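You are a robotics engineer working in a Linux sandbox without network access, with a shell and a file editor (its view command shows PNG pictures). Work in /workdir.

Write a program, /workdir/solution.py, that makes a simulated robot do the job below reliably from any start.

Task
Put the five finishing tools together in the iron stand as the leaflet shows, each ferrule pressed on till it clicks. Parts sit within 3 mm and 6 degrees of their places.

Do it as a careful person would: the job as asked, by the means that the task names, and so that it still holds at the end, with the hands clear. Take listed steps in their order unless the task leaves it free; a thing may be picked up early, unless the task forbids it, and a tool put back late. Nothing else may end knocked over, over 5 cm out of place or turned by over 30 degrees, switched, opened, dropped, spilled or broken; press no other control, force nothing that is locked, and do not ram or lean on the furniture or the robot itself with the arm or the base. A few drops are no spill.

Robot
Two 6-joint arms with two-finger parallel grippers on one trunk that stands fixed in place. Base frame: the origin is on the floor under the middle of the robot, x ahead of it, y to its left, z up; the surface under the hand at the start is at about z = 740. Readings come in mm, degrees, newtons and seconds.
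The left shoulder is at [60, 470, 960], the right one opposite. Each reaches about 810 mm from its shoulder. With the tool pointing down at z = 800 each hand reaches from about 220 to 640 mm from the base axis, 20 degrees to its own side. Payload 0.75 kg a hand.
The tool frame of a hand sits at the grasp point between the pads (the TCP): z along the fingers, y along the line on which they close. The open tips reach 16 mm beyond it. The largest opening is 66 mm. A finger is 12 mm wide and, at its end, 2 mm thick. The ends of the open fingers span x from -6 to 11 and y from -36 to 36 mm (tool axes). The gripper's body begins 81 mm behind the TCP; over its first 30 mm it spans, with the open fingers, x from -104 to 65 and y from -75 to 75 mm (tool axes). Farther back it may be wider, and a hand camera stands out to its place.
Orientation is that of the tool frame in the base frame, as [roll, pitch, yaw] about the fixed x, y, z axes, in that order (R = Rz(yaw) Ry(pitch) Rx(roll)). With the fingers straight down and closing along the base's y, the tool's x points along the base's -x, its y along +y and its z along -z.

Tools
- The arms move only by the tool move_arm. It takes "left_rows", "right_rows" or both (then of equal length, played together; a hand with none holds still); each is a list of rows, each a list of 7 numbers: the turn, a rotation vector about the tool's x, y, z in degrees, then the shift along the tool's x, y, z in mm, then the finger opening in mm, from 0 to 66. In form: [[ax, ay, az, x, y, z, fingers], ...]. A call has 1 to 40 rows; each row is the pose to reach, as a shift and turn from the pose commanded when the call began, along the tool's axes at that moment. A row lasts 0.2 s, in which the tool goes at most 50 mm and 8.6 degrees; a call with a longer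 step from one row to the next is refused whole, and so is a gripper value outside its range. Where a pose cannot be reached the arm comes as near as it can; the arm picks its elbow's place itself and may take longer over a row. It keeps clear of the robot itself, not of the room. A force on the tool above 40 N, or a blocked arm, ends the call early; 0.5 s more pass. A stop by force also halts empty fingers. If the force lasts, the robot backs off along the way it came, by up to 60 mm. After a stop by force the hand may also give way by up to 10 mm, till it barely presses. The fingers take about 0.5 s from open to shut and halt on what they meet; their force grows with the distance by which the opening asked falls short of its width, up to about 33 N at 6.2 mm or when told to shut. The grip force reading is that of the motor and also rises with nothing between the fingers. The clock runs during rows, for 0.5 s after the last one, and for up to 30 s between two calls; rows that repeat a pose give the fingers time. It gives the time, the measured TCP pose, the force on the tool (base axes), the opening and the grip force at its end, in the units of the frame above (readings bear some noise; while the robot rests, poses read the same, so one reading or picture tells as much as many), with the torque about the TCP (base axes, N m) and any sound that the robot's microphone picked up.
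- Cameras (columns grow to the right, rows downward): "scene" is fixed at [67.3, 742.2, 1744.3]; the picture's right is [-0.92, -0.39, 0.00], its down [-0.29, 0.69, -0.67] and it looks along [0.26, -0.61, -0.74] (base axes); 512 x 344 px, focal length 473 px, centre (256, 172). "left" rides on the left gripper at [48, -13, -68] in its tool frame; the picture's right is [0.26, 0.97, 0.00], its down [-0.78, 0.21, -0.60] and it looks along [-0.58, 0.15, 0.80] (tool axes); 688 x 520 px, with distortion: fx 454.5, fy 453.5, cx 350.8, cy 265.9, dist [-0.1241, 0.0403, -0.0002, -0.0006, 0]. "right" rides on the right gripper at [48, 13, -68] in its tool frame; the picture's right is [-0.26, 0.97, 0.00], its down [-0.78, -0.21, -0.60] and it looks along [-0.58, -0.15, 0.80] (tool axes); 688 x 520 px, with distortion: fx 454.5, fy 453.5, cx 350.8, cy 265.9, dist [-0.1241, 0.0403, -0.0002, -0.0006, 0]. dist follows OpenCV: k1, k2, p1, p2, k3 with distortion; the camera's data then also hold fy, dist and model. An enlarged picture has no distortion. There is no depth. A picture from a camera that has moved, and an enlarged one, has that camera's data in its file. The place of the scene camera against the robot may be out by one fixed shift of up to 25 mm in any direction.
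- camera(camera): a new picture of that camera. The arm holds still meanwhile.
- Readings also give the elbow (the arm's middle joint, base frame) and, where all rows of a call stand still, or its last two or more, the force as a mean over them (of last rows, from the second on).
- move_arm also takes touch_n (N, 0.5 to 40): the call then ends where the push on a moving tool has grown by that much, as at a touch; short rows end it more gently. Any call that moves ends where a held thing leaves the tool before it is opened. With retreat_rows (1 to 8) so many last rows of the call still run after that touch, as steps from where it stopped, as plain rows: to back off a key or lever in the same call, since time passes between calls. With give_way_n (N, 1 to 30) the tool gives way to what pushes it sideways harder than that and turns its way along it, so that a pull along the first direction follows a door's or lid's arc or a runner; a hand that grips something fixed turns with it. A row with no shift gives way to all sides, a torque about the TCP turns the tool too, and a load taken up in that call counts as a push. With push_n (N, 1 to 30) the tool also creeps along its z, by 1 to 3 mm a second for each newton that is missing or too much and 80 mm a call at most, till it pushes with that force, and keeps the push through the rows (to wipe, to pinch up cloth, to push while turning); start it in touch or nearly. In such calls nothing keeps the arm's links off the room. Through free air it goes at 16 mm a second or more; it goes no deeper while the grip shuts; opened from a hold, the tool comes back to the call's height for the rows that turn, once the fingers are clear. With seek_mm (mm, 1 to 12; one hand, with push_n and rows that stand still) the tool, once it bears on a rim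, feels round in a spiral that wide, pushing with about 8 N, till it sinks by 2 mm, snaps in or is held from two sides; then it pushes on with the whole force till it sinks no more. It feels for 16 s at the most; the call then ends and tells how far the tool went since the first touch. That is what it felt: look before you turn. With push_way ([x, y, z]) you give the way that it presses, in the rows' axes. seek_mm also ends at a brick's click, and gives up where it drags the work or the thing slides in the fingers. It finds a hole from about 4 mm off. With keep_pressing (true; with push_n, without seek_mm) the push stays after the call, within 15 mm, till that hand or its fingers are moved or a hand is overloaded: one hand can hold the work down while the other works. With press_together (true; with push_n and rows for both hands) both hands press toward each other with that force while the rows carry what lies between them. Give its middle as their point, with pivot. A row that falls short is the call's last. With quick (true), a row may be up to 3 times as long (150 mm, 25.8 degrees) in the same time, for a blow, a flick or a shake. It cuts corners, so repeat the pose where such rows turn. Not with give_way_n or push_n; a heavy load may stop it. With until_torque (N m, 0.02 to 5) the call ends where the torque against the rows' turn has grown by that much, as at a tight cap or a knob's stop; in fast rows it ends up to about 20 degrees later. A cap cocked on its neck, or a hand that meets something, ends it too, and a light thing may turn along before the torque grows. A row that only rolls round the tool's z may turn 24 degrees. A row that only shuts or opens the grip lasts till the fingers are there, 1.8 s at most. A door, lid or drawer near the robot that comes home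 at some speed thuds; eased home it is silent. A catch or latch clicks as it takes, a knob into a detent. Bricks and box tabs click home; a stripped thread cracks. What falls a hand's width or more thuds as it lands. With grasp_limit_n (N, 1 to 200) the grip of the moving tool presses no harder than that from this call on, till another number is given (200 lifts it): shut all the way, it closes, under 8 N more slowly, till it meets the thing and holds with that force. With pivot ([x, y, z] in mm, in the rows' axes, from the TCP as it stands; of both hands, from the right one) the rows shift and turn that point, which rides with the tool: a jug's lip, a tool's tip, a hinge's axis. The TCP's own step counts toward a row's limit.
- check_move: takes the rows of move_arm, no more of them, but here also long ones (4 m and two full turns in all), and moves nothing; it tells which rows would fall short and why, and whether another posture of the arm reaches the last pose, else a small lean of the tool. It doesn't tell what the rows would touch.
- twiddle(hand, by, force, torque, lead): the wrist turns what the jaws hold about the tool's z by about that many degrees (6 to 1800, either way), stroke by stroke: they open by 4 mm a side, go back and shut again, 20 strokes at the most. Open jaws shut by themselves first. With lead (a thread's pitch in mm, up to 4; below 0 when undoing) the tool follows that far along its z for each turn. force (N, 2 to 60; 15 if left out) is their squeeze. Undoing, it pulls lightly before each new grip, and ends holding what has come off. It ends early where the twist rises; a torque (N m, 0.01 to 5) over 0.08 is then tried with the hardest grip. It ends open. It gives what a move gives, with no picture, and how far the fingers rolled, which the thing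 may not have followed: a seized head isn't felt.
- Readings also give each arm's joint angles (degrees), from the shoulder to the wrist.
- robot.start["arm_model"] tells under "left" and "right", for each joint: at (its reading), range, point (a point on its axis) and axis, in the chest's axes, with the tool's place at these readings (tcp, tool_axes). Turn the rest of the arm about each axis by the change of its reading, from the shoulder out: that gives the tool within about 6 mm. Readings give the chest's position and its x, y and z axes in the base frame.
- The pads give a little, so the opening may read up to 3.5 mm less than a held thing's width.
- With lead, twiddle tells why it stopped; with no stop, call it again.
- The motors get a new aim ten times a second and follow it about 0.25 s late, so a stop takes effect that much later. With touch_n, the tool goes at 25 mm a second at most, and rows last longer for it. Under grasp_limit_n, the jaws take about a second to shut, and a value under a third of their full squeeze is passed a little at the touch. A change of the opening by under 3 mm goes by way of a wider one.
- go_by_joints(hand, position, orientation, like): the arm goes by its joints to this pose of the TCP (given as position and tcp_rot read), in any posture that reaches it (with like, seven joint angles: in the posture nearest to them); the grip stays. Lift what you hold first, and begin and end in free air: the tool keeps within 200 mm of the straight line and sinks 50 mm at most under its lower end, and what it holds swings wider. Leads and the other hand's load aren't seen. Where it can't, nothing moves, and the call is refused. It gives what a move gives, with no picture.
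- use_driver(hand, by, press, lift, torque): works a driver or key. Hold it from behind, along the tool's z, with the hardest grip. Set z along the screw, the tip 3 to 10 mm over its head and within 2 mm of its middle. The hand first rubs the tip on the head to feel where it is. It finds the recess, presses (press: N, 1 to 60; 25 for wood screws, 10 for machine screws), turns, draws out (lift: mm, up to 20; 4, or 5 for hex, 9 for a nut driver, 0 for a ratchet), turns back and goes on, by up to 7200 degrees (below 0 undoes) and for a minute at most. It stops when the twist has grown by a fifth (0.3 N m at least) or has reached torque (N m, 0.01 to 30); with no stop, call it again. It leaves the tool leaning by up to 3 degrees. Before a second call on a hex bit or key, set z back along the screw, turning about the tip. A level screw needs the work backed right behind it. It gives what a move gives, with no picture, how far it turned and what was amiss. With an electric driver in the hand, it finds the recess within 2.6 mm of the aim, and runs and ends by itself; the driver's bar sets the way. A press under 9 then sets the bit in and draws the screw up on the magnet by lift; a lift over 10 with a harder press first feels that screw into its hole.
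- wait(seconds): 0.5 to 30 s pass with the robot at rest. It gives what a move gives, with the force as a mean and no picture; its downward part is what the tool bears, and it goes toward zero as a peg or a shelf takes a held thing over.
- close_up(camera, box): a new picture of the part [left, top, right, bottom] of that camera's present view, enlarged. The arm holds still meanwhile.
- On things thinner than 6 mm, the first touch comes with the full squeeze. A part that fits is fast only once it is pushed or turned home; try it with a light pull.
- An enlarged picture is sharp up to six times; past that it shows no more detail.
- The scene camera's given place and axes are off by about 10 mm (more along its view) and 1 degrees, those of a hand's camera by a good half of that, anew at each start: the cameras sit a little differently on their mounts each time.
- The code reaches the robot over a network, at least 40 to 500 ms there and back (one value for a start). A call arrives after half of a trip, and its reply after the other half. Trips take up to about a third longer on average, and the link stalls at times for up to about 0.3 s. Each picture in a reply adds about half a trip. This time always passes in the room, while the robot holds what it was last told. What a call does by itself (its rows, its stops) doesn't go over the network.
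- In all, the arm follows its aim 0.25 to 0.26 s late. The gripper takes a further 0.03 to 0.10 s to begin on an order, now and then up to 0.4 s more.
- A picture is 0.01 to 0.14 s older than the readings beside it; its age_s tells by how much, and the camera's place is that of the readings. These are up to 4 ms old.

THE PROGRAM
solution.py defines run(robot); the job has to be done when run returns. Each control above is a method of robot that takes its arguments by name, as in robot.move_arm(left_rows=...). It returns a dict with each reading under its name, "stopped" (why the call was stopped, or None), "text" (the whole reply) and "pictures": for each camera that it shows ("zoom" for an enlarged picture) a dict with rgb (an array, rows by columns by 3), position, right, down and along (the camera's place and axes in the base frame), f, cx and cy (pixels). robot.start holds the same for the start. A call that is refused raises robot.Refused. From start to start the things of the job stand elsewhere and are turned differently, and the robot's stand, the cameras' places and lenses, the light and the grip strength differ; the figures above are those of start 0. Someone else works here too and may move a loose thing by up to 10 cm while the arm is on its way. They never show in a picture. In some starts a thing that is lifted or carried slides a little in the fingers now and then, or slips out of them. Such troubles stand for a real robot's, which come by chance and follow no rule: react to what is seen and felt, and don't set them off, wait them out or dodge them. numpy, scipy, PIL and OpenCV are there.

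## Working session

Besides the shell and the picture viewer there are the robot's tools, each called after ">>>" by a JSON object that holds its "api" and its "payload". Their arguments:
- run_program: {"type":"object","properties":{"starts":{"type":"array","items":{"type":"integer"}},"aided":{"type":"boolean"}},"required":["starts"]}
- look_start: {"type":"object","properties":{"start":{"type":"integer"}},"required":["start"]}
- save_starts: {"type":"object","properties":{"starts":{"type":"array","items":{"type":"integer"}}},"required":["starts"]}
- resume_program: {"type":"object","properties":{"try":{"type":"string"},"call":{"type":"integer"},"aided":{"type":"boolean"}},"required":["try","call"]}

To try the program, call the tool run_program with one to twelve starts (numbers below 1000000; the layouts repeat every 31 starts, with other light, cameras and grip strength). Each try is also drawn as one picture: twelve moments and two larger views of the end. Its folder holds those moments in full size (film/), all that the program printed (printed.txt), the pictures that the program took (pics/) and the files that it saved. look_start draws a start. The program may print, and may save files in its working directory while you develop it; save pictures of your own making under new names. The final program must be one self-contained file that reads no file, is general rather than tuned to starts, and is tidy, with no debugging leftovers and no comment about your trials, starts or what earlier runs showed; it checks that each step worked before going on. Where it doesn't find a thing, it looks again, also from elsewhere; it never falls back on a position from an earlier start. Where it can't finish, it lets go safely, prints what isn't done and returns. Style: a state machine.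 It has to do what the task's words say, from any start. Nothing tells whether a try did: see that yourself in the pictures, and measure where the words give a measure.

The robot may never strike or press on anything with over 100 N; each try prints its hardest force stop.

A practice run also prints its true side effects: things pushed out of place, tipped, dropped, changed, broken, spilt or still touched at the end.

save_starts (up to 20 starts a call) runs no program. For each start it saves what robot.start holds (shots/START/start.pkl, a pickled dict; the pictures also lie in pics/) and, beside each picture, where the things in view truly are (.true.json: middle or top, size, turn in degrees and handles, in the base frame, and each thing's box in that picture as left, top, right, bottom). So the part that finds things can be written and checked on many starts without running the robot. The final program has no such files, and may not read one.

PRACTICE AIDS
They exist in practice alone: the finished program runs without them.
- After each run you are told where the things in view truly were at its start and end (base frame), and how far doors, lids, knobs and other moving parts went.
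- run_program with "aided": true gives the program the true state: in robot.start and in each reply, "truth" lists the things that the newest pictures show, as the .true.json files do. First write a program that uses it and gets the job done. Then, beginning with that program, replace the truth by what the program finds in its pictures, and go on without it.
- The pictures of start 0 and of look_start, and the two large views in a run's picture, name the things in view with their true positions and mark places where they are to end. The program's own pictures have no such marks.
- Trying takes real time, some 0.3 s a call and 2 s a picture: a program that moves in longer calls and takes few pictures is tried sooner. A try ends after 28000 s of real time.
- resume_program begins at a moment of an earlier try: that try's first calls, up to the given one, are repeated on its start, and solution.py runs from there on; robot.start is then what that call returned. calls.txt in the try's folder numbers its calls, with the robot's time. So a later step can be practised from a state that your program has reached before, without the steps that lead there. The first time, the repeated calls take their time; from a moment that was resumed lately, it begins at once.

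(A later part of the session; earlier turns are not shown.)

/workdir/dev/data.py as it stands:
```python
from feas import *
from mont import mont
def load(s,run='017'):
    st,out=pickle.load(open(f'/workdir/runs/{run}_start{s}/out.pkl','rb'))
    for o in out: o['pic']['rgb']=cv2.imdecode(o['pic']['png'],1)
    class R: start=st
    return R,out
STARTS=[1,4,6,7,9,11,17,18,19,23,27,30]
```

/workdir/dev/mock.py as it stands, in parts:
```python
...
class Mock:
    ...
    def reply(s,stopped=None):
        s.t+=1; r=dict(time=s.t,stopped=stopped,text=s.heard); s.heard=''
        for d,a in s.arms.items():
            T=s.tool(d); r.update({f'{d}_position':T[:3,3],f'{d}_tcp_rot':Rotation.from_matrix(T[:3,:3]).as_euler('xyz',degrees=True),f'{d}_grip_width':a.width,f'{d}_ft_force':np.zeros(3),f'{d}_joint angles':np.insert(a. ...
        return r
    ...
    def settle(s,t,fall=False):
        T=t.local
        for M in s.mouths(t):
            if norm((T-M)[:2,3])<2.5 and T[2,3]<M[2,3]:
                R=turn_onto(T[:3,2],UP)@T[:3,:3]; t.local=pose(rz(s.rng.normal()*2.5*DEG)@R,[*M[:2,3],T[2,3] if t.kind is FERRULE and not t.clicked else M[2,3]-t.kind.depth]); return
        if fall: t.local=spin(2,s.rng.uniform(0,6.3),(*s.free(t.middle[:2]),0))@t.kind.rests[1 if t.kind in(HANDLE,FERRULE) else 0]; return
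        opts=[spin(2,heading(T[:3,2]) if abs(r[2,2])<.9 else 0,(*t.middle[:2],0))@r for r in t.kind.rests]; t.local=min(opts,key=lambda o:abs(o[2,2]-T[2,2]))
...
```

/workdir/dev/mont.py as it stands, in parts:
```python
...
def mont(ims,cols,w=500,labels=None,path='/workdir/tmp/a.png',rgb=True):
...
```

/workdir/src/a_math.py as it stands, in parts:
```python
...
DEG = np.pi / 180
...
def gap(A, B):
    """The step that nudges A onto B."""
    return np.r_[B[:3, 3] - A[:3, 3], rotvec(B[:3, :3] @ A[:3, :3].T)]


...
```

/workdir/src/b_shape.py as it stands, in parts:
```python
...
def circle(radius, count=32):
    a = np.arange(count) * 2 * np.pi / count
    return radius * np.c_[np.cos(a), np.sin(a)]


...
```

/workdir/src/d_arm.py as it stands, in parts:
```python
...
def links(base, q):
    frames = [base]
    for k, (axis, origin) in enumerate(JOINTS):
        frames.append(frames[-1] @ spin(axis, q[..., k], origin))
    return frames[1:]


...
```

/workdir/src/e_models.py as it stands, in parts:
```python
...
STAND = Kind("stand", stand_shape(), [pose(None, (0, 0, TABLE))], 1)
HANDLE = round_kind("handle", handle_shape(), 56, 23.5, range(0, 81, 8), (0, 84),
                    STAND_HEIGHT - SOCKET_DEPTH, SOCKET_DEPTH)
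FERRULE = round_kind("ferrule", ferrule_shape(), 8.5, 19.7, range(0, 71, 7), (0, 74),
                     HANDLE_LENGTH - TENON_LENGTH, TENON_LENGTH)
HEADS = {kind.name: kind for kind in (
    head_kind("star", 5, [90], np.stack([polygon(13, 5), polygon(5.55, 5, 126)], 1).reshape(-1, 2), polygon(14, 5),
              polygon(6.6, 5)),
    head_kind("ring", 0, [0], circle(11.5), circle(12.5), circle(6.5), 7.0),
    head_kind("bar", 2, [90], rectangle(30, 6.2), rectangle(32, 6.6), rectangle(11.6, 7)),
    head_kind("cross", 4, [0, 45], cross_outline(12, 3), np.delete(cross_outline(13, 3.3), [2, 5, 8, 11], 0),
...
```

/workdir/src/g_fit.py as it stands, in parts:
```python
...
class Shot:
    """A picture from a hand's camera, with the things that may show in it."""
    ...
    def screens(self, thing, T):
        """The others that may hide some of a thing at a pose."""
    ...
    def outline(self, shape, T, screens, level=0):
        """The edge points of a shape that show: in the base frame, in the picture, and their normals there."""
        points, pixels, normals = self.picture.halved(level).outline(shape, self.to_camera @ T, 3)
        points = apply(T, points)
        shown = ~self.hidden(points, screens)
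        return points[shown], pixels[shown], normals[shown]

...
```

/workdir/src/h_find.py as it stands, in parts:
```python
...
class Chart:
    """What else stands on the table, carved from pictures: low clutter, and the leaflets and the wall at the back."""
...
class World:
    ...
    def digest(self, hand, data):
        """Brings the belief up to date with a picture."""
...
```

View /workdir/runs/019_start0/film.png

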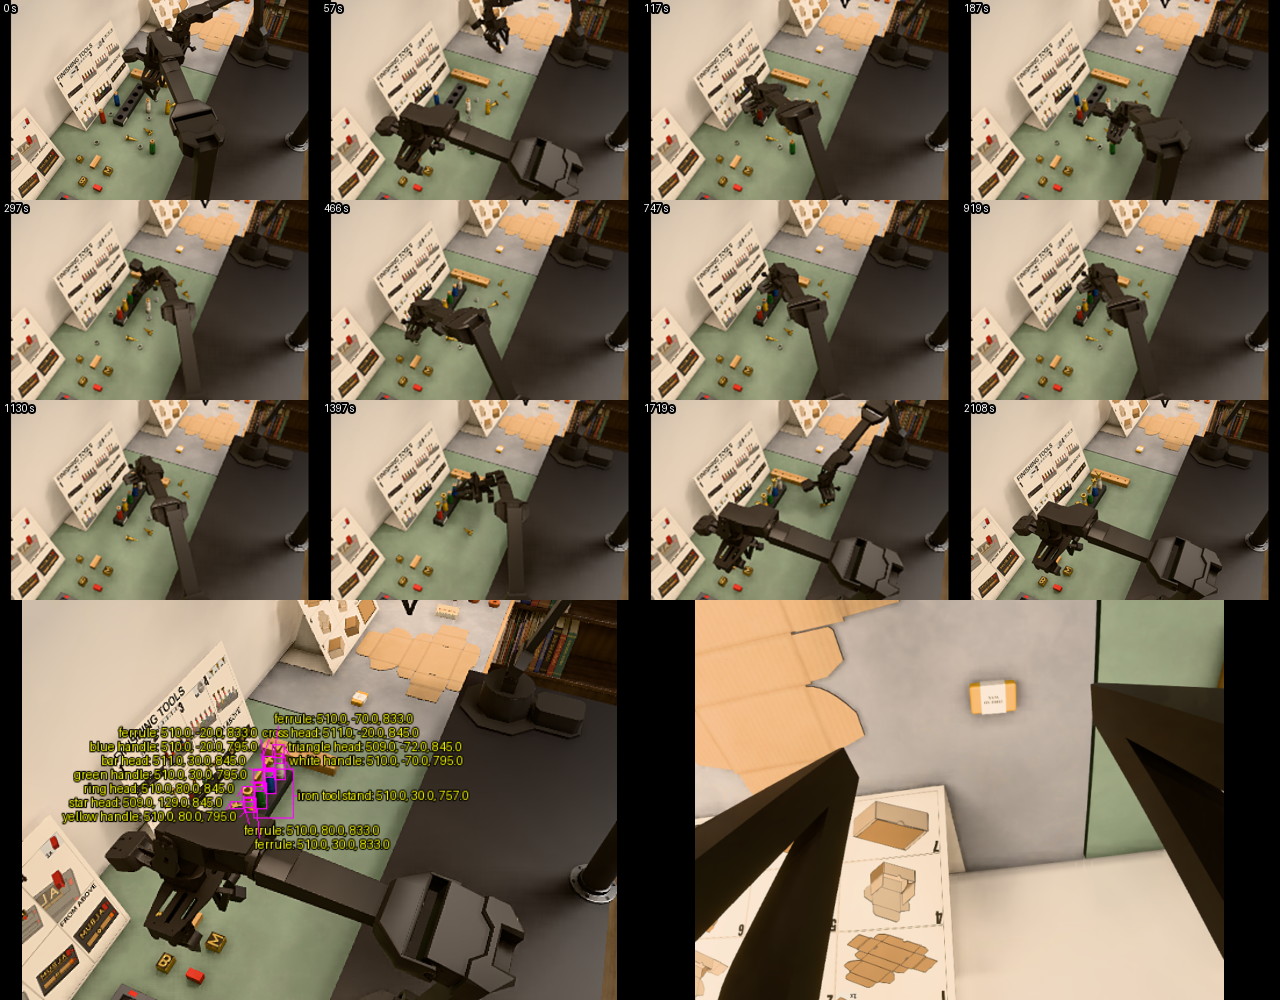

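```bash
cd /workdir
for s in 0 9; do ls -l --time-style=full-iso runs/019_start$s/log.txt runs/019_start$s/snap/{1,50,100,150,200,250,300}.pkl 2>/dev/null| awk '{print $7,$9}'; ls runs/019_start$s/snap | wc -l; done; du -sh runs/019*; grep -v "^\S* \S* \S*  pic\|steer\|press\|ident\|WEIGH\|CHOOSE\|CHECK\|width" runs/019_start9/log.txt | cut -c1-150 | sed -n 25,230p
```

```text
18:41:12.513728656 runs/019_start0/log.txt
17:58:36.461843445 runs/019_start0/snap/1.pkl
18:11:09.498085984 runs/019_start0/snap/100.pkl
18:21:29.900392148 runs/019_start0/snap/150.pkl
18:28:33.513756087 runs/019_start0/snap/200.pkl
18:34:49.880528950 runs/019_start0/snap/250.pkl
18:40:12.280260570 runs/019_start0/snap/300.pkl
18:03:22.877393618 runs/019_start0/snap/50.pkl
311
20:49:00.209384308 runs/019_start9/log.txt
17:58:37.012231568 runs/019_start9/snap/1.pkl
18:11:17.552941730 runs/019_start9/snap/100.pkl
18:20:00.803828439 runs/019_start9/snap/150.pkl
18:32:06.873932347 runs/019_start9/snap/200.pkl
18:42:47.711860929 runs/019_start9/snap/250.pkl
18:54:39.929227870 runs/019_start9/snap/300.pkl
18:04:15.032637509 runs/019_start9/snap/50.pkl
848
305M	runs/019_start0
820M	runs/019_start9
[89 t145 c28] RELAY 
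[89 t145 c28]   set down [260.0 -75.0 740.0]
[102 t164 c32] PICK red handle[551.4 188.9 785.0] left cost 0.0 lean 11 cant 0 slot
[124 t192 c33]   turn cost 0.0 lean 12 cant 1 pinch at [ 0.5 -0.1 54.5]
[124 t192 c33] FIT the red tool's handle
[692 t607 c48] MISHAP fit the part does not go in
[692 t607 c48] RECOVER 
[695 t610 c49]   turn cost 0.0 lean 17 cant 1 pinch at [ 4.6  0.0 54.3]
[695 t610 c49] FIT the red tool's handle
[764 t663 c51] SEAT 
[777 t676 c51]   fault the red tool's handle None [-0.9  0.3 -0.9  0.9  0.6 69.1]
[777 t676 c52] PICK yellow handle[445.6 215.2 785.0] left cost 0.0 lean 6 cant 0 slot
[790 t694 c55]   turn cost 0.0 lean 6 cant -0 pinch at [-0.1 -0.1 57.2]
[790 t694 c55] FIT the yellow tool's handle
[807 t712 c56] SEAT 
[821 t725 c57]   fault the yellow tool's handle None [-0.9 -0.1 -0.8  0.9  0.3 36.4]
[821 t725 c58] PICK green handle[504.3 243.4 785.0] left cost 0.1 lean 14 cant 0 slot
[839 t749 c61]   turn cost 0.1 lean 15 cant 1 pinch at [-0.4 -0.1 57.3]
[839 t749 c61] FIT the green tool's handle
[873 t782 c63] SEAT 
[890 t798 c64]   fault the green tool's handle None [-0.4  0.5 -0.5  1.1  0.2 55.9]
[890 t798 c65] PICK blue handle[403.7 295.7 785.0] left cost 0.3 lean 39f cant 0 slot
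[891 t803 c65]   travel miss [ 0.0 -1.0  1.4  0.2 -0.7  0.3] [-45.6  36.0  87.7  25.7  82.7  40.1]
[892 t803 c66] MISHAP grip the part has moved
[892 t803 c66] RECOVER 
[896 t810 c68] PICK blue handle[403.6 295.6 785.0] left cost 0.3 lean 42 cant 0 slot
[908 t835 c74]   turn cost 0.2 lean 42 cant 4 pinch at [ 0.3  1.1 56.8]
[908 t835 c74] FIT the blue tool's handle
[925 t854 c76] SEAT 
[939 t868 c77]   fault the blue tool's handle None [-1.1  0.0  0.6 -0.1  0.0 -1.2]
[939 t868 c77] PICK white handle[347.9 189.0 785.0] right cost 0.3 lean 43f cant 0 slot
[956 t898 c78]   turn cost 0.2 lean 43f cant 1 pinch at [-0.8 -1.7 53.8]
[956 t898 c78] FIT the white tool's handle
[976 t925 c79] SEAT 
[990 t939 c80]   fault the white tool's handle None [  0.7  -0.1   0.1  -0.8   0.2 140.0]
[990 t939 c81] PICK ferrule[396.0 114.2 746.7] left cost 1.0 lean 5f cant 0 slot
[1009 t968 c82]   turn cost 1.4 lean 5f cant -1 pinch at [-3.7  0.6  6.8]
[1009 t968 c82] FIT the red tool's ferrule
[1606 t1421 c93] MISHAP fit the part does not go in
[1606 t1421 c93] RECOVER 
[1608 t1425 c93] RELAY 
[1608 t1425 c93]   turn cost 0.7 lean 3f cant -0 pinch at [-4.1  0.5  6.8]
[1608 t1425 c93] FIT the red tool's ferrule
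[1959 t1689 c101] SEAT 
[1965 t1694 c101] HEARD heard: snap
[1973 t1702 c103]   fault the red tool's ferrule None [ 0.0 -0.1  0.5  0.7 -0.0  5.6]
[1973 t1702 c104] PICK ferrule[358.2  30.9 746.8] left cost 0.6 lean 11f cant 0 slot
[1986 t1727 c105]   turn cost 0.2 lean 12f cant -1 pinch at [-2.1  1.1  8.8]
[1986 t1727 c105] FIT the yellow tool's ferrule
[2012 t1750 c106] SEAT 
[2016 t1753 c106] HEARD heard: snap
[2024 t1761 c107]   fault the yellow tool's ferrule None [  0.7   0.3  -3.2  -2.5  -3.4 129.0]
[2024 t1761 c108] PICK ferrule[259.0 -74.4 746.8] left cost 0.8 lean 11f cant 0 slot
[2038 t1784 c109]   turn cost 1.2 lean 11f cant -1 pinch at [-0.7  0.7  7.4]
[2038 t1784 c109] FIT the green tool's ferrule
[2630 t2229 c119] MISHAP fit the part does not go in
[2630 t2229 c119] RECOVER 
[2633 t2233 c119]   turn cost 1.3 lean 11f cant -0 pinch at [-0.8  0.7  7.1]
[2633 t2233 c119] FIT the green tool's ferrule
[3233 t2690 c131] MISHAP fit the part does not go in
[3233 t2690 c131] RECOVER 
[3236 t2693 c132]   turn cost 1.1 lean 11f cant -0 pinch at [-0.9  0.6  7.2]
[3236 t2693 c132] FIT the green tool's ferrule
[3237 t2696 c132]   travel miss [ 0.0 -1.3  2.0 -0.4 -1.2  0.2] [-45.1  54.8  36.5   0.3  76.4 158.3]
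[3831 t3141 c144] MISHAP fit the part does not go in
[3831 t3141 c144] RECOVER 
[3833 t3145 c144] RELAY 
[3833 t3145 c144]   turn cost 1.3 lean 10f cant 0 pinch at [-1.0  0.7  7.0]
[3833 t3145 c144] FIT the green tool's ferrule
[4291 t3489 c154] SEAT 
[4295 t3492 c154] HEARD heard: snap
[4303 t3500 c155]   fault the green tool's ferrule None [  0.1  -0.1  -2.8  -1.1   0.1 125.7]
[4303 t3500 c155] PICK ferrule[263.1 148.2 746.7] right cost 1.0 lean 23f cant 0 slot
[4322 t3530 c156]   turn cost 0.9 lean 23f cant 1 pinch at [ 0.4 -2.0  8.0]
[4322 t3530 c156] FIT the blue tool's ferrule
[4888 t3954 c167] MISHAP fit the part does not go in
[4888 t3954 c167] RECOVER 
[4891 t3958 c167]   turn cost 0.8 lean 22f cant 0 pinch at [ 0.4 -2.1  7.9]
[4891 t3958 c167] FIT the blue tool's ferrule
[5486 t4403 c179] MISHAP fit the part does not go in
[5486 t4403 c179] RECOVER 
[5489 t4407 c180]   turn cost 0.8 lean 22f cant 0 pinch at [ 0.4 -2.2  7.9]
[5489 t4407 c180] FIT the blue tool's ferrule
[6073 t4852 c192] MISHAP fit the part does not go in
[6073 t4852 c192] RECOVER 
[6075 t4856 c192] RELAY 
[6075 t4856 c192]   turn cost 0.9 lean 22f cant 0 pinch at [ 0.4 -2.2  7.8]
[6075 t4856 c192] FIT the blue tool's ferrule
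[6638 t5273 c203] MISHAP fit the part does not go in
[6638 t5273 c203] RECOVER 
[6641 t5277 c204]   turn cost 0.9 lean 22f cant 0 pinch at [ 0.4 -2.2  7.7]
[6641 t5277 c204] FIT the blue tool's ferrule
[7219 t5708 c217] MISHAP fit the part does not go in
[7219 t5708 c217] RECOVER 
[7222 t5712 c217]   turn cost 0.9 lean 22f cant 0 pinch at [ 0.4 -2.2  7.7]
[7222 t5712 c217] FIT the blue tool's ferrule
[7804 t6147 c229] SEAT 
[7811 t6153 c229] HEARD heard: snap
[7819 t6161 c230]   fault the blue tool's ferrule None [ 0.1  0.2 -0.0  0.5  0.4 24.7]
[7819 t6161 c230] PICK ferrule[ 629.1 -265.3  746.7] right cost 0.8 lean 11f cant 0 slot
[7839 t6185 c232]   turn cost 1.2 lean 12f cant -0 pinch at [-1.8 -0.3  5.7]
[7839 t6185 c232] FIT the white tool's ferrule
[7863 t6207 c234] SEAT 
[7870 t6213 c234] HEARD heard: snap
[7878 t6221 c235]   fault the white tool's ferrule None [ 0.2  0.1 -2.0 -2.0 -0.2 89.9]
[7878 t6221 c235] PICK star[426.0 -47.1 748.9] right cost 5.4 lean 80 cant 0 slot
[7897 t6249 c237]   turn cost inf lean 81 cant 1 pinch at [ 0.2 -0.4 29.5]
[7897 t6249 c237] RELAY 
[7897 t6249 c237]   turn cost inf lean 81 cant 1 pinch at [ 0.2 -0.4 29.5]
[7897 t6249 c237]   set down [355.1  29.6 742.6]
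[7911 t6273 c239] PICK star[334.0  13.9 748.5] left cost 3.2 lean 65f cant 0 slot
[7932 t6306 c242]   turn cost 5.0 lean 67f cant -1 pinch at [-0.4 -1.0 27.4]
[7932 t6306 c242] FIT the red tool's star
[7952 t6331 c245] SEAT 
[7965 t6343 c246]   fault the red tool's star None [   0.5    0.4    0.7    0.6   -1.1 -143.8]
[7965 t6343 c247] PICK ring[ 522.2 -263.2  747.9] right cost 2.5 lean 60f cant 0 slot
[7966 t6351 c247]   travel miss [ 0.2  0.7 -1.8 -0.9  1.3  0.2] [  0.0 -15.0 105.0   0.0  90.0   0.0]
[7989 t6378 c250]   turn cost 3.9 lean 63f cant -1 pinch at [-1.3 -0.5 27.6]
[7989 t6378 c250] FIT the yellow tool's ring
[8024 t6413 c252] SEAT 
[8037 t6425 c254]   fault the yellow tool's ring None [ 1.2  0.3 -0.4 -0.3 -0.1 99.9]
[8037 t6425 c255] PICK bar[406.7  33.4 747.5] left cost 2.3 lean 66f cant 0 slot
[8050 t6450 c257]   turn cost 0.8 lean 66f cant -0 pinch at [ 0.0 -0.4 29.8]
[8050 t6450 c257] FIT the green tool's bar
[8601 t6876 c296] SEAT 
[8615 t6889 c297]   fault the green tool's bar None [  1.7  -0.2  -0.1  -0.6   0.6 178.6]
[8615 t6889 c297] PICK cross[ 318.6 -133.9  748.2] right cost 3.0 lean 66f cant 0 slot
[8616 t6898 c297]   travel miss [ 0.1  0.7 -1.6 -0.0  1.1 -0.2] [  0.0 -15.0 105.0   0.0  90.0   0.0]
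[8631 t6918 c300]   turn cost 1.5 lean 66f cant -0 pinch at [-0.5 -0.3 29.7]
[8631 t6918 c300] FIT the blue tool's cross
[8664 t6949 c303] SEAT 
[8681 t6964 c304]   fault the blue tool's cross None [  0.1   0.5   0.2  -0.7   0.2 178.0]
[8681 t6964 c305] PICK triangle[365.8 -58.9 750.3] right cost 3.4 lean 73f cant 0 slot
[8694 t6986 c307]   turn cost 1.5 lean 71f cant -1 pinch at [-1.0  0.9 29.7]
[8694 t6986 c307] FIT the white tool's triangle
[8695 t6993 c308]   travel miss [ 0.0 -0.3  0.6  0.6 -1.3 -0.6] [ 32.9  32.1 106.7 136.5  34.4  31.9]
[8936 t7176 c318] SEAT 
[8949 t7188 c321]   fault the white tool's triangle None [   0.8    1.1   -0.8   -0.9   -0.6 -123.0]
[8949 t7188 c321] REVIEW 
[8950 t7196 c321]   travel miss [ 0.1  0.0 -1.4 -0.6  1.8  0.6] [  0.0 -15.0 105.0   0.0  90.0   0.0]
[8965 t7214 c328]   fault the red tool's handle None [-0.1 -1.4  0.0 -0.1  0.2 74.0]
[8965 t7214 c328]   fault the yellow tool's handle high [ 0.2 -1.0  2.8 -0.2 -2.6 50.9]
[8968 t7223 c329]   fault the yellow tool's handle None [ 2.2  0.8 -2.7  0.6 -2.9 51.6]
[8968 t7223 c329] REVIEW 
[8969 t7227 c329]   travel miss [-0.0 -0.8 -1.7  0.6  0.8  0.6] [-37.5  46.9  34.5   4.0  98.8  75.6]
[8975 t7234 c332]   travel miss [-0.2  0.4 -1.4  0.4  0.8  0.1] [-42.7  48.9  31.8  -0.6  89.9  56.6]
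[8981 t7240 c335]   travel miss [ 0.0 -0.3  1.4 -0.0 -0.8  0.2] [-52.5  47.1  40.3   7.6  69.2  51.1]
[8983 t7240 c336]   fault the red tool's handle None [-0.9 -0.3 -0.2 -0.1  0.1 74.8]
[8983 t7240 c336]   fault the yellow tool's handle high [-0.2  1.9  2.4  0.6 -0.4 50.7]
[8986 t7247 c337]   fault the yellow tool's handle None [ 1.3  1.0  1.4  0.4 -0.2 51.0]
[8986 t7247 c337] REVIEW 
[8993 t7258 c340]   travel miss [-0.0  0.5 -1.4  0.1  0.9  0.3] [-42.7  48.9  31.7  -0.6  90.0  56.6]
[9001 t7264 c343]   fault the red tool's handle None [-1.2 -0.6 -0.2 -0.1  0.1 75.7]
[9001 t7264 c343]   fault the yellow tool's handle None [-0.5  1.1  1.7  0.5 -0.3 52.4]
[9001 t7264 c343]   fault the green tool's handle None [-0.9 -0.1  0.4 -0.0 -0.1 49.6]
[9001 t7264 c343]   fault the blue tool's handle None [-0.3  0.5  0.4 -0.0  0.0 -9.5]
[9001 t7264 c343]   fault the white tool's handle None [ -0.2   1.0   0.7   0.1  -0.1 148.5]
[9001 t7264 c343]   fault the red tool's ferrule None [-0.0  0.1  0.2  0.7 -0.0  5.8]
[9001 t7264 c343]   fault the yellow tool's ferrule None [ -0.1  -0.6  -2.0  -0.4  -0.1 133.9]
[9001 t7264 c343]   fault the green tool's ferrule None [  0.1  -0.2  -0.5  -0.4   0.3 125.9]
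[9001 t7264 c343]   fault the blue tool's ferrule None [-0.1 -0.0 -0.4  0.2  0.0 23.1]
[9001 t7264 c343]   fault the white tool's ferrule None [ 0.2  0.3 -1.5  8.5 -3.2 57.9]
[9001 t7264 c343]   fault the red tool's star high [   0.3    0.4    3.3   -0.5   -1.3 -143.4]
[9005 t7271 c345]   fault the red tool's star high [   0.2    0.1    2.3   -0.7   -1.3 -143.9]
[9005 t7271 c345] MEND the red tool's star
[9023 t7294 c347] SEAT 
[9033 t7304 c349]   fault the red tool's star None [  -0.2   -1.1    0.3    1.2    2.0 -143.2]
[9033 t7304 c349] REVIEW 
[9035 t7311 c349]   travel miss [-0.2  0.6 -1.3  0.9  1.1  0.9] [-37.5  46.7  35.0   4.0  98.5  75.5]
[9049 t7325 c355]   fault the red tool's handle None [-2.6  2.0  0.0 -0.3  0.4 75.9]
[9049 t7325 c355]   fault the yellow tool's handle None [-1.6  0.7 -0.0  0.6 -0.3 46.0]
[9049 t7325 c355]   fault the green tool's handle None [-1.5 -0.2 -0.1  0.0 -0.0 51.0]
[9049 t7325 c355]   fault the blue tool's handle None [-0.8  0.6  0.7 -0.1 -0.1 -9.2]
[9049 t7325 c355]   fault the white tool's handle None [ -0.1   0.9  -0.1   0.1  -0.3 149.0]
[9049 t7325 c355]   fault the red tool's ferrule None [ 0.2 -0.5 -1.5  0.4  1.0 -0.0]
[9049 t7325 c355]   fault the yellow tool's ferrule None [ -0.2   0.4   0.1   0.7  -0.6 135.8]
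[9049 t7325 c355]   fault the green tool's ferrule None [ -0.1  -0.1   0.1  -0.3   0.3 125.9]
[9049 t7325 c355]   fault the blue tool's ferrule None [ 0.2 -0.3 -0.8  0.3  0.1 23.4]
[9049 t7325 c355]   fault the white tool's ferrule None [-0.1  0.5 -0.8  8.8 -3.6 71.6]
[9049 t7325 c355]   fault the yellow tool's ring None [ 1.2  0.1  0.1 -1.2 -1.2 91.2]
[9049 t7325 c355]   fault the green tool's bar None [   0.5    0.4    0.6    0.8   -0.0 -179.3]
[9049 t7325 c355]   fault the blue tool's cross None [  0.5  -0.6  -0.8  -0.8   1.0 179.0]
[9049 t7325 c355]   fault the white tool's triangle None [   0.8   -1.0   -0.4    1.4   -0.9 -121.7]
[9049 t7325 c355]   fault the red tool's star None [  -0.7   -0.7    0.5    0.3    2.2 -143.4]
[9049 t7325 c355] FINISH 
[9050 t7331 c355]   fault the red tool's handle None [-2.6  2.0  0.0 -0.3  0.4 75.9]
[9050 t7331 c355]   fault the yellow tool's handle None [-1.6  0.7 -0.0  0.6 -0.3 46.0]
[9050 t7331 c355]   fault the green tool's handle None [-1.5 -0.2 -0.1  0.0 -0.0 51.0]
[9050 t7331 c355]   fault the blue tool's handle None [-0.8  0.6  0.7 -0.1 -0.1 -9.2]
[9050 t7331 c355]   fault the white tool's handle None [ -0.1   0.9  -0.1   0.1  -0.3 149.0]
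[9050 t7331 c355]   fault the red tool's ferrule None [ 0.2 -0.5 -1.5  0.4  1.0 -0.0]
[9050 t7331 c355]   fault the yellow tool's ferrule None [ -0.2   0.4   0.1   0.7  -0.6 135.8]
[9050 t7331 c355]   fault the green tool's ferrule None [ -0.1  -0.1   0.1  -0.3   0.3 125.9]
[9050 t7331 c355]   fault the blue tool's ferrule None [ 0.2 -0.3 -0.8  0.3  0.1 23.4]
[9050 t7331 c355]   fault the white tool's ferrule None [-0.1  0.5 -0.8  8.8 -3.6 71.6]
[9050 t7331 c355]   fault the red tool's star None [  -0.7   -0.7    0.5    0.3    2.2 -143.4]
[9050 t7331 c355]   fault the yellow tool's ring None [ 1.2  0.1  0.1 -1.2 -1.2 91.2]
[9050 t7331 c355]   fault the green tool's bar None [   0.5    0.4    0.6    0.8   -0.0 -179.3]
[9050 t7331 c355]   fault the blue tool's cross None [  0.5  -0.6  -0.8  -0.8   1.0 179.0]
[9050 t7331 c355]   fault the white tool's triangle None [   0.8   -1.0   -0.4    1.4   -0.9 -121.7]
[9050 t7331 c355] END
```

```bash
cd /workdir; awk '{gsub(/\[/,"",$1); if ($1+0>=4303 && $1+0<=4620) print}' runs/019_start9/log.txt | cut -c1-170 | head -90; cat dev/lib.py dev/t_track.py dev/mont.py | head -90
```

```text
4303 t3500 c155] pic389 zoom l stan:0.96/0.1 gree^:0.77/1.1 yell^:0.64/0.2 blue^:0.79/0.3 bar:0.76/0.0 star:0.82/0.0 ferr^:0.94/0.1 ferr^:0.95/0.1
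4303 t3500 c155] fault the green tool's ferrule None [ 0.1 -0.1 -2.8 -1.1 0.1 125.7]
4303 t3500 c155] CHOOSE
4303 t3500 c155] PICK ferrule[263.1 148.2 746.7] right cost 1.0 lean 23f cant 0 slot
4306 t3514 c156] pic390 wide r ferr:0.79/0.0
4308 t3517 c156] pic391 wide r ferr:0.85/0.0
4317 t3525 c156] steer True 8 [-0.1 0.4 -0.8 -0.1 0.8 0.5]
4319 t3527 c156] width 18.2
4321 t3530 c156] WEIGH_UP
4322 t3530 c156] pic392 wide r ferr*:0.94/1.1
4322 t3530 c156] turn cost 0.9 lean 23f cant 1 pinch at [ 0.4 -2.0 8.0]
4322 t3530 c156] FIT the blue tool's ferrule
4324 t3535 c156] pic393 wide r stan:0.80/0.1 gree^:0.81/1.3 blue^:0.84/0.3 bar:0.75/0.5 star:0.72/0.2 ferr^:0.94/0.3 ferr*:0.92/1.7
4328 t3540 c157] pic394 zoom r stan:0.95/0.0 blue^:0.83/1.2 ferr*:0.87/3.0
4339 t3548 c157] steer True 11 [ 0.1 -0.1 -0.1 -0.0 0.2 -0.3]
4340 t3548 c157] pic395 zoom r stan:0.94/0.0 blue^:0.84/0.4 ferr*:0.88/2.3
4352 t3558 c157] steer False 12 [-0.2 0.5 0.7 -0.1 -0.0 0.7]
4353 t3558 c158] pic396 zoom r stan:0.96/0.0 blue^:0.86/0.1 ferr*:0.89/2.3
4355 t3560 c158] press 3.0 went -0.5 [-0.7 -0.4 -0.6 -0.3 0.3 0.4] F [ 6.6 6.5 -0.1]
4356 t3561 c158] press 3.0 went 0.1 [-0.5 -0.3 -0.5 -0.2 0.3 0.2] F [-10.4 -8.5 2.0]
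4358 t3562 c158] steer True 1 [ 0.2 0.2 0.8 -0.2 0.1 0.4]
4359 t3562 c158] pic397 zoom r stan:0.93/0.0 blue^:0.83/0.1 ferr*:0.87/2.2
4371 t3572 c158] steer True 12 [ 0.3 0.2 0.8 -0.4 0.0 1.0]
4372 t3572 c158] pic398 zoom r stan:0.94/0.0 blue^:0.81/0.0 ferr*:0.89/2.3
4379 t3578 c158] steer True 7 [-0.2 -0.0 -0.2 -0.7 0.5 0.8]
4380 t3578 c158] pic399 zoom r stan:0.99/0.4 blue^:0.85/0.0 ferr*:0.88/2.2
4382 t3580 c158] press 3.0 went 0.0 [ 0.0 0.0 -0.6 -0.6 0.5 0.6] F [-12.4 -9.7 1.4]
4383 t3580 c158] press 3.0 went -0.3 [ 0.6 0.2 -0.9 -0.5 0.2 0.6] F [-11.7 -11.1 1.2]
4385 t3582 c158] steer True 1 [ 0.1 -0.1 -0.4 -0.7 0.4 0.8]
4386 t3582 c158] pic400 zoom r stan:0.91/0.3 blue^:0.77/0.1 ferr*:0.85/2.8
4397 t3591 c159] steer True 11 [-0.2 -0.2 -0.2 -0.8 0.5 0.9]
4398 t3591 c159] pic401 zoom r stan:0.92/0.1 blue^:0.83/0.0 ferr*:0.88/2.6
4410 t3600 c159] steer False 12 [-0.0 1.4 1.1 -0.7 0.7 1.1]
4411 t3600 c159] pic402 zoom r stan:0.91/0.1 blue^:0.80/0.0 ferr*:0.87/2.4
4413 t3602 c159] press 3.0 went -0.4 [-0.9 -0.4 -0.6 -1.2 0.8 1.4] F [-2.3 -2.9 3.4]
4414 t3603 c159] press 3.0 went -0.4 [-1.5 -1.6 -1.0 -1.5 1.1 1.0] F [3.3 2.4 3.6]
4427 t3613 c159] steer False 12 [ 0.6 0.5 1.0 -1.2 0.2 2.4]
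4428 t3613 c159] pic403 zoom r stan:0.89/0.0 blue^:0.84/0.0 ferr*:0.87/2.2
4440 t3622 c159] steer False 12 [ 0.5 -0.8 -0.8 -1.8 0.5 2.0]
4441 t3622 c159] pic404 zoom r stan:0.92/0.0 blue^:0.84/0.0 ferr*:0.86/2.3
4453 t3632 c160] steer False 12 [-0.5 0.5 0.3 -1.7 1.0 1.9]
4454 t3632 c160] pic405 zoom r stan:0.87/0.0 blue^:0.86/0.0 ferr*:0.90/2.2
4456 t3634 c160] press 3.0 went -0.3 [-0.1 -0.6 -0.6 -2.1 0.9 2.0] F [-8.0 -6.7 1.0]
4457 t3634 c160] press 3.0 went 0.3 [-0.1 0.6 -0.3 -1.8 0.9 1.9] F [-11.4 -9.7 1.8]
4470 t3644 c160] steer False 12 [ 0.4 0.4 -0.4 -1.8 1.2 0.7]
4471 t3644 c160] pic406 zoom r stan:0.88/0.0 blue^:0.79/0.0 ferr*:0.88/2.3
4483 t3654 c160] steer False 12 [-0.0 0.2 0.8 -2.5 1.0 1.9]
4484 t3654 c160] pic407 zoom r stan:0.91/0.1 blue^:0.85/0.0 ferr*:0.89/2.1
4496 t3664 c160] steer False 12 [-0.4 0.2 0.3 -3.2 1.7 2.1]
4497 t3664 c160] pic408 zoom r stan:0.87/0.0 blue^:0.82/0.0 ferr*:0.88/2.9
4499 t3666 c160] press 3.0 went -0.0 [-0.4 -0.3 -0.1 -3.4 1.8 2.1] F [ 0.7 -0.1 3.1]
4500 t3667 c160] press 3.0 went -0.1 [-0.1 -0.5 -0.1 -3.4 1.8 1.9] F [-5.0 -4.0 2.4]
4513 t3677 c160] steer False 12 [-0.1 -0.2 0.3 -3.6 1.8 2.4]
4514 t3677 c161] pic409 zoom r stan:0.86/0.0 blue^:0.81/0.0 ferr*:0.89/2.3
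4526 t3687 c161] steer False 12 [-0.0 -0.6 -0.8 -3.5 2.3 1.1]
4527 t3687 c161] pic410 zoom r stan:0.89/0.0 blue^:0.85/0.0 ferr*:0.89/2.4
4539 t3696 c161] steer False 12 [ 1.2 0.7 1.0 -3.5 1.7 1.9]
4540 t3696 c161] pic411 zoom r stan:0.90/0.5 gree^:0.82/0.3 blue^:0.78/0.1 ferr*:0.90/2.2
4542 t3699 c161] press 3.0 went -0.4 [ 0.6 -0.0 -0.0 -3.8 1.8 2.0] F [ 2.5 2.5 -1.3]
4543 t3699 c161] press 3.0 went -0.0 [ 0.0 0.2 -0.0 -3.8 1.9 2.0] F [ 1.2 1.3 -1.0]
4556 t3709 c161] steer False 12 [ 0.5 0.5 1.8 -3.6 1.8 1.8]
4557 t3709 c161] pic412 zoom r stan:0.91/0.1 gree^:0.75/0.9 blue^:0.79/0.1 ferr*:0.91/1.8
4569 t3719 c161] steer False 12 [-0.1 -0.0 0.1 -3.7 2.2 1.0]
4570 t3719 c161] pic413 zoom r stan:0.94/0.0 blue^:0.79/0.0 ferr*:0.86/2.2
4582 t3728 c162] steer False 12 [ 1.1 0.8 1.5 -3.9 1.7 2.0]
4583 t3728 c162] pic414 zoom r stan:0.92/0.0 blue^:0.78/0.0 ferr*:0.88/2.2
4585 t3730 c162] press 3.0 went -0.2 [ 0.1 0.5 -0.1 -3.9 2.0 1.6] F [-8.2 -8.1 1.8]
4586 t3731 c162] press 3.0 went -0.5 [-0.9 0.8 -0.6 -3.7 2.3 1.5] F [5.4 5.1 0.1]
4599 t3741 c162] steer False 12 [ 1.5 1.0 -0.0 -4.3 1.9 0.9]
4600 t3741 c162] pic415 zoom r stan:0.95/0.0 blue^:0.81/0.0 ferr*:0.88/2.4
4612 t3750 c162] steer False 12 [ 0.8 0.3 0.5 -4.9 2.0 1.3]
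4613 t3750 c162] pic416 zoom r stan:0.96/0.0 blue^:0.80/0.0 ferr*:0.88/2.1
import glob,pickle,sys
for _f in sorted(glob.glob('/workdir/src/*.py')):
    exec(compile(open(_f).read(),_f,'exec'))
np.set_printoptions(precision=2,suppress=True,linewidth=200,sign=' ',floatmode='fixed')
DOWN=spin(1,np.pi)
def toolpose(side,p,tilt,az=0,roll=0):
    d=np.array(p)-SHOULDERS[side]
    return spin(2,heading(d)+az*DEG,p)@spin(1,np.pi-tilt*DEG)@spin(2,roll*DEG)
from data import *
import time
def draw(shot,things,scale=1):
    im=cv2.resize((255*(shot.picture.rgb/255.)**.7).astype(np.uint8),None,fx=scale,fy=scale,interpolation=cv2.INTER_CUBIC)
    shot.settle()
    for t in things:
        X,u,n=shot.outline(t.kind.shape,t.pose,shot.screens(t,t.pose))
        for a in u: cv2.circle(im,tuple(int(v) for v in np.round(((a+.5)*scale-.5)*8)),6,(0,255,255) if getattr(t,'ok',1) else (255,0,0),-1,cv2.LINE_AA,3)
    return im
def setup(s):
    R,out=load(s); B=Belief(); hands={k:Hand(R,k,B) for k in SHOULDERS}
    things=truth_things(L[s%31])
    for t in things:
        B.add(t,spread((.4,.4,.05),(.05,.05,.4)) if t.kind.name not in HEADS else spread((2,2,1.5),3))
    return out,B,hands,things
if __name__=='__main__':
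  for s in map(int,sys.argv[1:]):
    out,B,hands,things=setup(s); ims=[]; t0=time.time(); stats={}
    for i,o in enumerate(out):
        h=hands[o['side']]; h.q=o['q']; h.width=o['w']
        sh=Shot(h,o['pic'],things); h.note_view(sh.q); sh.settle(); txt=[]
        first=sum(p['side']==o['side'] for p in out[:i])<2
        for t in [sh.fingers]*first+sorted(things,key=lambda t:-t.kind.shape.radius):
            D=relative_doubt(h,t)*2+spread(.2,.2)
            f=sh.fit(t,D,3 if first else 1)
            if f is None: continue
            su=f.surprise(h,t); t.ok=f.agreement>.5 and su<60
            txt.append(f'{t.name[:4]}{f.count}:{f.agreement:.2f}/{su:.0f}')
            if f.count>25: stats.setdefault(t.name if t.kind is not FERRULE else 'fer',[]).append((f.agreement,su))
            if t.ok and f.count>25: B.update(f.observer(h,t),f.information); sh.settle()
        if len(sys.argv)==2: print(i,' '.join(txt)); ims.append(draw(sh,things+[sh.fingers]))
    print(s,f'{time.time()-t0:.1f}s',{k:f'{np.percentile(np.array(v)[:,0],10):.2f}/{np.median(np.array(v)[:,0]):.2f}/{np.median(np.array(v)[:,1]):.0f}' for k,v in stats.items()})
    for h in hands.values(): print(h.offsets/DEG,h.flex,gap(h.base,h.origin)/[1,1,1,DEG,DEG,DEG],gap(h.given_mount,h.mount)/[1,1,1,DEG,DEG,DEG])
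    if ims: mont([ims[k] for k in (0,5,11,16)],2,688)
import cv2,numpy as np
def mont(ims,cols,w=500,labels=None,path='/workdir/tmp/a.png',rgb=True):
    h=int(w*3/4); out=[]
    for i,a in enumerate(ims):
        if a.ndim==2: a=np.dstack([a]*3)
        s=min(w/a.shape[1],h/a.shape[0]); b=cv2.resize(np.ascontiguousarray(a),None,fx=s,fy=s,interpolation=cv2.INTER_AREA if s<1 else cv2.INTER_CUBIC)
        c=np.zeros((h,w,3),np.uint8); c[:b.shape[0],:b.shape[1]]=b[:h,:w,::-1] if rgb else b[:h,:w]
        if labels: cv2.putText(c,str(labels[i]),(4,16),0,0.5,(255,0,255),1,cv2.LINE_AA)
        out.append(c)
    while len(out)%cols: out.append(out[0]*0)
    cv2.imwrite(path,np.vstack([np.hstack(out[i:i+cols]) for i in range(0,len(out),cols)]))
```

```bash
cd /workdir; cat > dev/snap.py <<'E'
import sys,os,pickle,glob
sys.path.insert(0,'/workdir/dev')
from lib import *
from mont import mont
import lib
KINDS={'stand':STAND,'handle':HANDLE,'ferrule':FERRULE,**HEADS}
class U(pickle.Unpickler):
    def persistent_load(s,p):
        if p[0]=='kind': return KINDS[p[1]]
        if p[0]=='class': return getattr(lib,p[1])
        if p[0]=='chart':
            c=Chart()
            if s.chart:
                z=np.load(s.dir+'/chart.npz'); c.clutter=z['clutter']; c.wall=z['wall'].astype(np.float32)
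            return c
        return None
_blank=Chart()
def load(run,n,chart=False):
    d=glob.glob(f'/workdir/runs/{run}')[0]
    u=U(open(f'{d}/snap/{n}.pkl','rb')); u.dir=d; u.chart=chart
    w,h,data=u.load(); data['rgb']=cv2.imdecode(data['png'],1)
    return w,h,data
def draw(shot,things,scale=1,gam=.7):
    im=cv2.resize((255*(shot.picture.rgb/255.)**gam).astype(np.uint8),None,fx=scale,fy=scale,interpolation=cv2.INTER_CUBIC)
    shot.settle()
    for t in things:
        X,u,n=shot.outline(t.kind.shape,t.pose,shot.screens(t,t.pose))
        for a in u: cv2.circle(im,tuple(int(v) for v in np.round(((a+.5)*scale-.5)*8)),8,(0,255,255) if not t.holder else (255,0,255),-1,cv2.LINE_AA,3)
    return im
def view(run,n,scale=1):
    w,h,d=load(run,n); sh=w.digest(h,d)
    return draw(sh,w.things+[sh.fingers],scale)
if __name__=='__main__':
    ns=sys.argv[2:]
    mont([view(sys.argv[1],n) for n in ns],min(2,len(ns)) if len(ns)<5 else 3,688 if len(ns)<5 else 560,ns)
E
export OMP_NUM_THREADS=1; python dev/snap.py 019_start9 393 394 396 416
```

```text
(no output)
```

View /workdir/tmp/a.png

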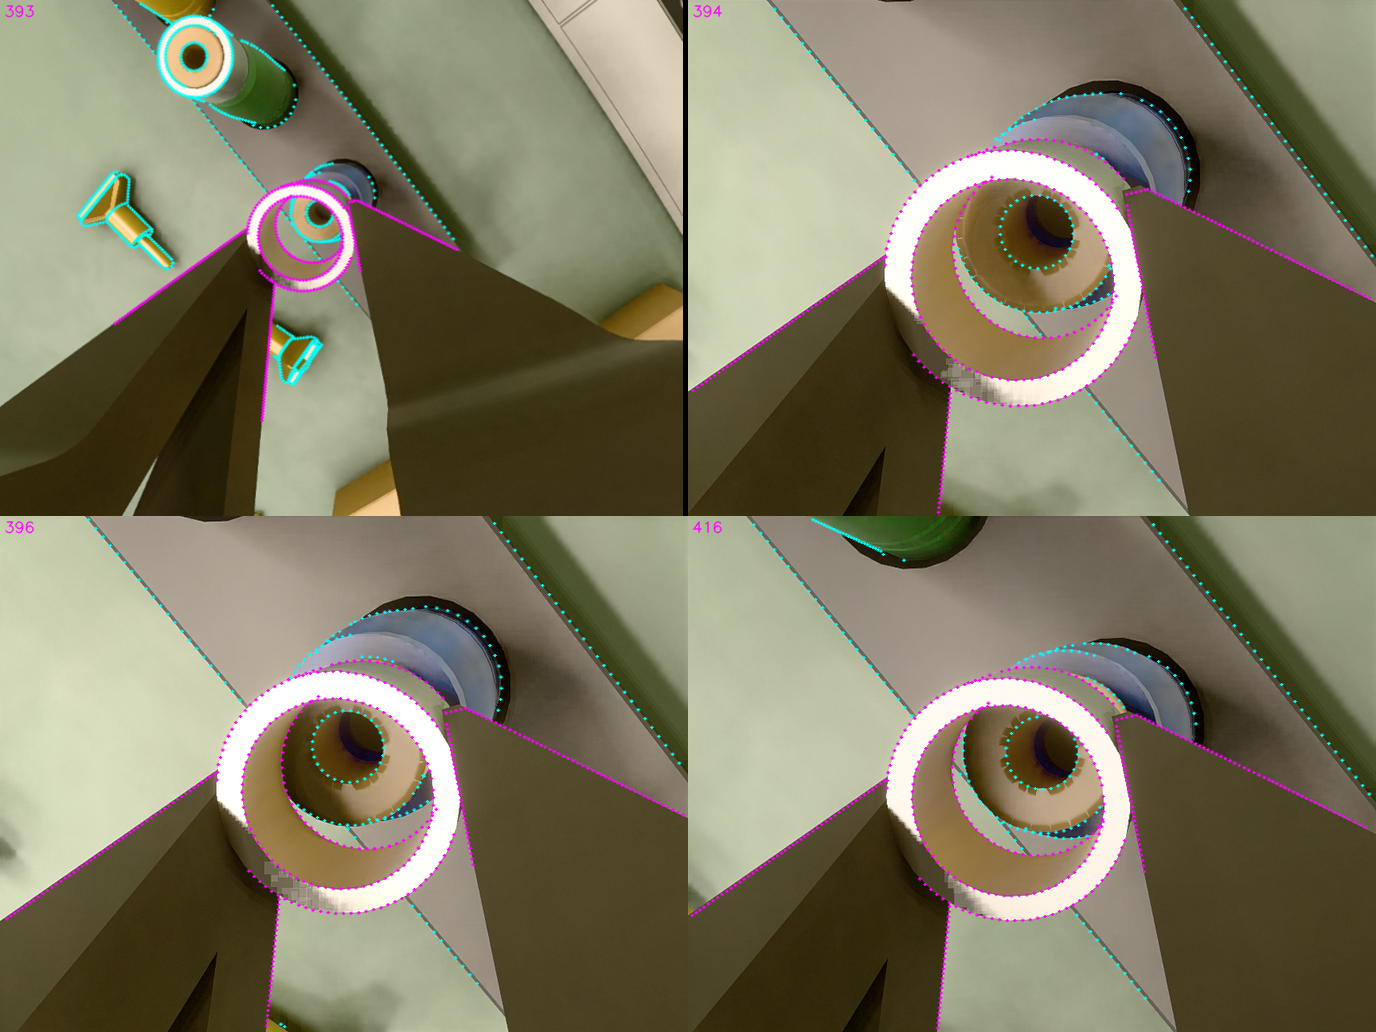

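```bash
cd /workdir; cat > tmp/t1.py <<'E'
import sys; sys.path.insert(0,'dev')
from snap import *
for run,ns in (('019_start9',[1,5,30,390,391,392,393,394,395,396,397,398,416]),('019_start0',[1,5,60,61,62,63,100,101,102,150,200])):
  for n in ns:
    w,h,d=load(run,n); sh=Shot(h,d,w.things)
    A=links(h.base,h.q)[-1]; B=links(h.base,sh.q)[-1]
    g=gap(A,B)
    print(n,h.side,'zoom' if sh.enlarged else 'wide',A[:3,:3].T@g[:3],A[:3,:3].T@g[3:]/DEG,(sh.q-h.q)/DEG,d.get('age_s'))
print(d.keys(), d['position'],d['right'])
print(h.reply.keys())
print(h.given_mount)
E
OMP_NUM_THREADS=1 python tmp/t1.py; cat start0/pics/000_right.json; sed -n 1,12p runs/019_start9/calls.txt | cut -c1-250
```

```text
1 left wide [-0.08 -0.88  0.17] [-0.01 -0.04  0.10] [-0.10  0.03 -0.03  0.01 -0.04 -0.00] 0.097
5 left wide [ 0.08 -0.13 -0.28] [ 0.03 -0.01  0.02] [-0.01 -0.03 -0.01 -0.02  0.01  0.01] 0.097
30 right wide [-1.90  1.89  0.65] [-0.05 -0.14  0.03] [-0.02 -0.44  0.83  0.06 -0.23 -0.10] 0.083
390 right wide [-1.89 -0.23 -0.27] [ 0.04 -0.15  0.05] [-0.05 -0.27  0.60  0.04 -0.16 -0.09] 0.079
391 right wide [-1.66 -0.21 -0.32] [ 0.01 -0.14  0.08] [-0.04 -0.28  0.61 -0.00 -0.19 -0.01] 0.071
392 right wide [-1.84 -0.12 -0.53] [ 0.05 -0.15  0.06] [-0.07 -0.35  0.71  0.05 -0.18 -0.09] 0.103
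393 right wide [-2.21  0.08  0.03] [ 0.03 -0.19  0.04] [-0.07 -0.26  0.63  0.02 -0.17 -0.10] 0.097
394 right zoom [-2.04  0.32 -0.47] [ 0.02 -0.13  0.05] [-0.10 -0.31  0.64  0.05 -0.17 -0.13] 0.072
395 right zoom [-1.97  0.69 -0.70] [-0.08 -0.12  0.03] [-0.11 -0.34  0.66 -0.06 -0.22 -0.08] 0.086
396 right zoom [-2.21  0.40 -0.73] [-0.03 -0.15  0.03] [-0.10 -0.38  0.74 -0.01 -0.20 -0.10] 0.078
397 right zoom [-1.94  0.31 -0.57] [-0.02 -0.13  0.02] [-0.08 -0.33  0.64 -0.00 -0.19 -0.10] 0.098
398 right zoom [-2.02  0.26 -0.43] [-0.01 -0.18 -0.02] [-0.07 -0.29  0.58 -0.03 -0.11 -0.11] 0.093
416 right zoom [-1.89  0.23 -0.42] [-0.01 -0.13  0.03] [-0.07 -0.24  0.53  0.03 -0.14 -0.10] 0.098
1 left wide [-0.06 -0.71 -0.06] [ 0.03  0.02  0.05] [-0.06  0.07 -0.15 -0.04  0.08 -0.02] 0.037
5 left wide [-0.54 -0.76 -0.19] [ 0.02 -0.01  0.02] [-0.08  0.17 -0.38 -0.02  0.18 -0.09] 0.035
60 right wide [ 0.38  0.75 -0.50] [-0.04  0.03  0.01] [ 0.07 -0.11  0.11  0.03  0.01  0.05] 0.046
61 right zoom [ 0.35  0.75  0.22] [-0.00  0.05 -0.04] [ 0.08  0.01  0.03 -0.01  0.01  0.04] 0.049
62 right zoom [ 0.67  0.36  0.05] [-0.00  0.11  0.05] [ 0.04 -0.05  0.11  0.01  0.05  0.08] 0.044
63 right wide [ 0.15  0.45 -0.16] [-0.03  0.05  0.06] [ 0.03 -0.00 -0.03  0.04  0.07  0.08] 0.041
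100 left zoom [-1.65  0.81 -0.47] [ 0.02  0.01  0.03] [-0.15 -0.34  0.67  0.11 -0.31 -0.20] 0.054
101 left zoom [-1.55  0.68 -0.59] [-0.02  0.01 -0.06] [-0.12 -0.34  0.65  0.06 -0.30 -0.24] 0.046
102 left zoom [-1.58  0.76 -0.55] [ 0.01 -0.02  0.01] [-0.13 -0.31  0.58  0.08 -0.23 -0.18] 0.034
150 left zoom [ 0.01  0.00  0.00] [ 0.00 -0.00 -0.00] [-0.00  0.00 -0.00  0.00  0.00 -0.00] 0.038
200 left zoom [ 0.04  0.01 -0.14] [-0.00 -0.00  0.00] [-0.01 -0.02  0.02 -0.01  0.01  0.00] 0.028
dict_keys(['position', 'right', 'down', 'along', 'f', 'cx', 'cy', 'age_s', 'png', 'rgb']) [403.70  -7.50 942.90] [ 0.08 -0.97  0.23]
dict_keys(['stopped', 'text', 'time', 'left_position', 'left_tcp_rot', 'left_ft_force', 'left_ft_torque', 'left_grip_width', 'left_grasp_force', 'left_joint angles', 'left_elbow', 'right_position', 'right_tcp_rot', 'right_ft_force', 'right_ft_torque', 'right_grip_width', 'right_grasp_force', 'right_joint angles', 'right_elbow', "left joints allow a turn about the tool's z of", 'chest position', 'chest axes', 'pictures'])
[[  0.26  -0.77  -0.58  48.45]
 [  0.97   0.21   0.15 -12.83]
 [  0.00  -0.60   0.80 -68.04]
 [  0.00   0.00   0.00   1.00]]
{"position": [285.1, -104.6, 1048.9], "right": [0.2519, 0.9676, -0.0197], "down": [0.7847, -0.1923, 0.5893], "along": [0.5664, -0.1639, -0.8076], "f": 454.5, "cx": 350.8, "cy": 265.9, "fy": 453.5, "dist": [-0.1241, 0.0403, -0.0002, -0.0006, 0], "model": "radial", "age_s": 0.036}1 1.6 s go_by_joints
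2 3.5 s go_by_joints
3 7.7 s move_arm
4 7.8 s camera
5 9.7 s close_up
6 10.1 s close_up
7 14.0 s move_arm
8 14.1 s camera
9 18.6 s move_arm
10 18.7 s camera
11 24.2 s move_arm
12 24.3 s camera
```

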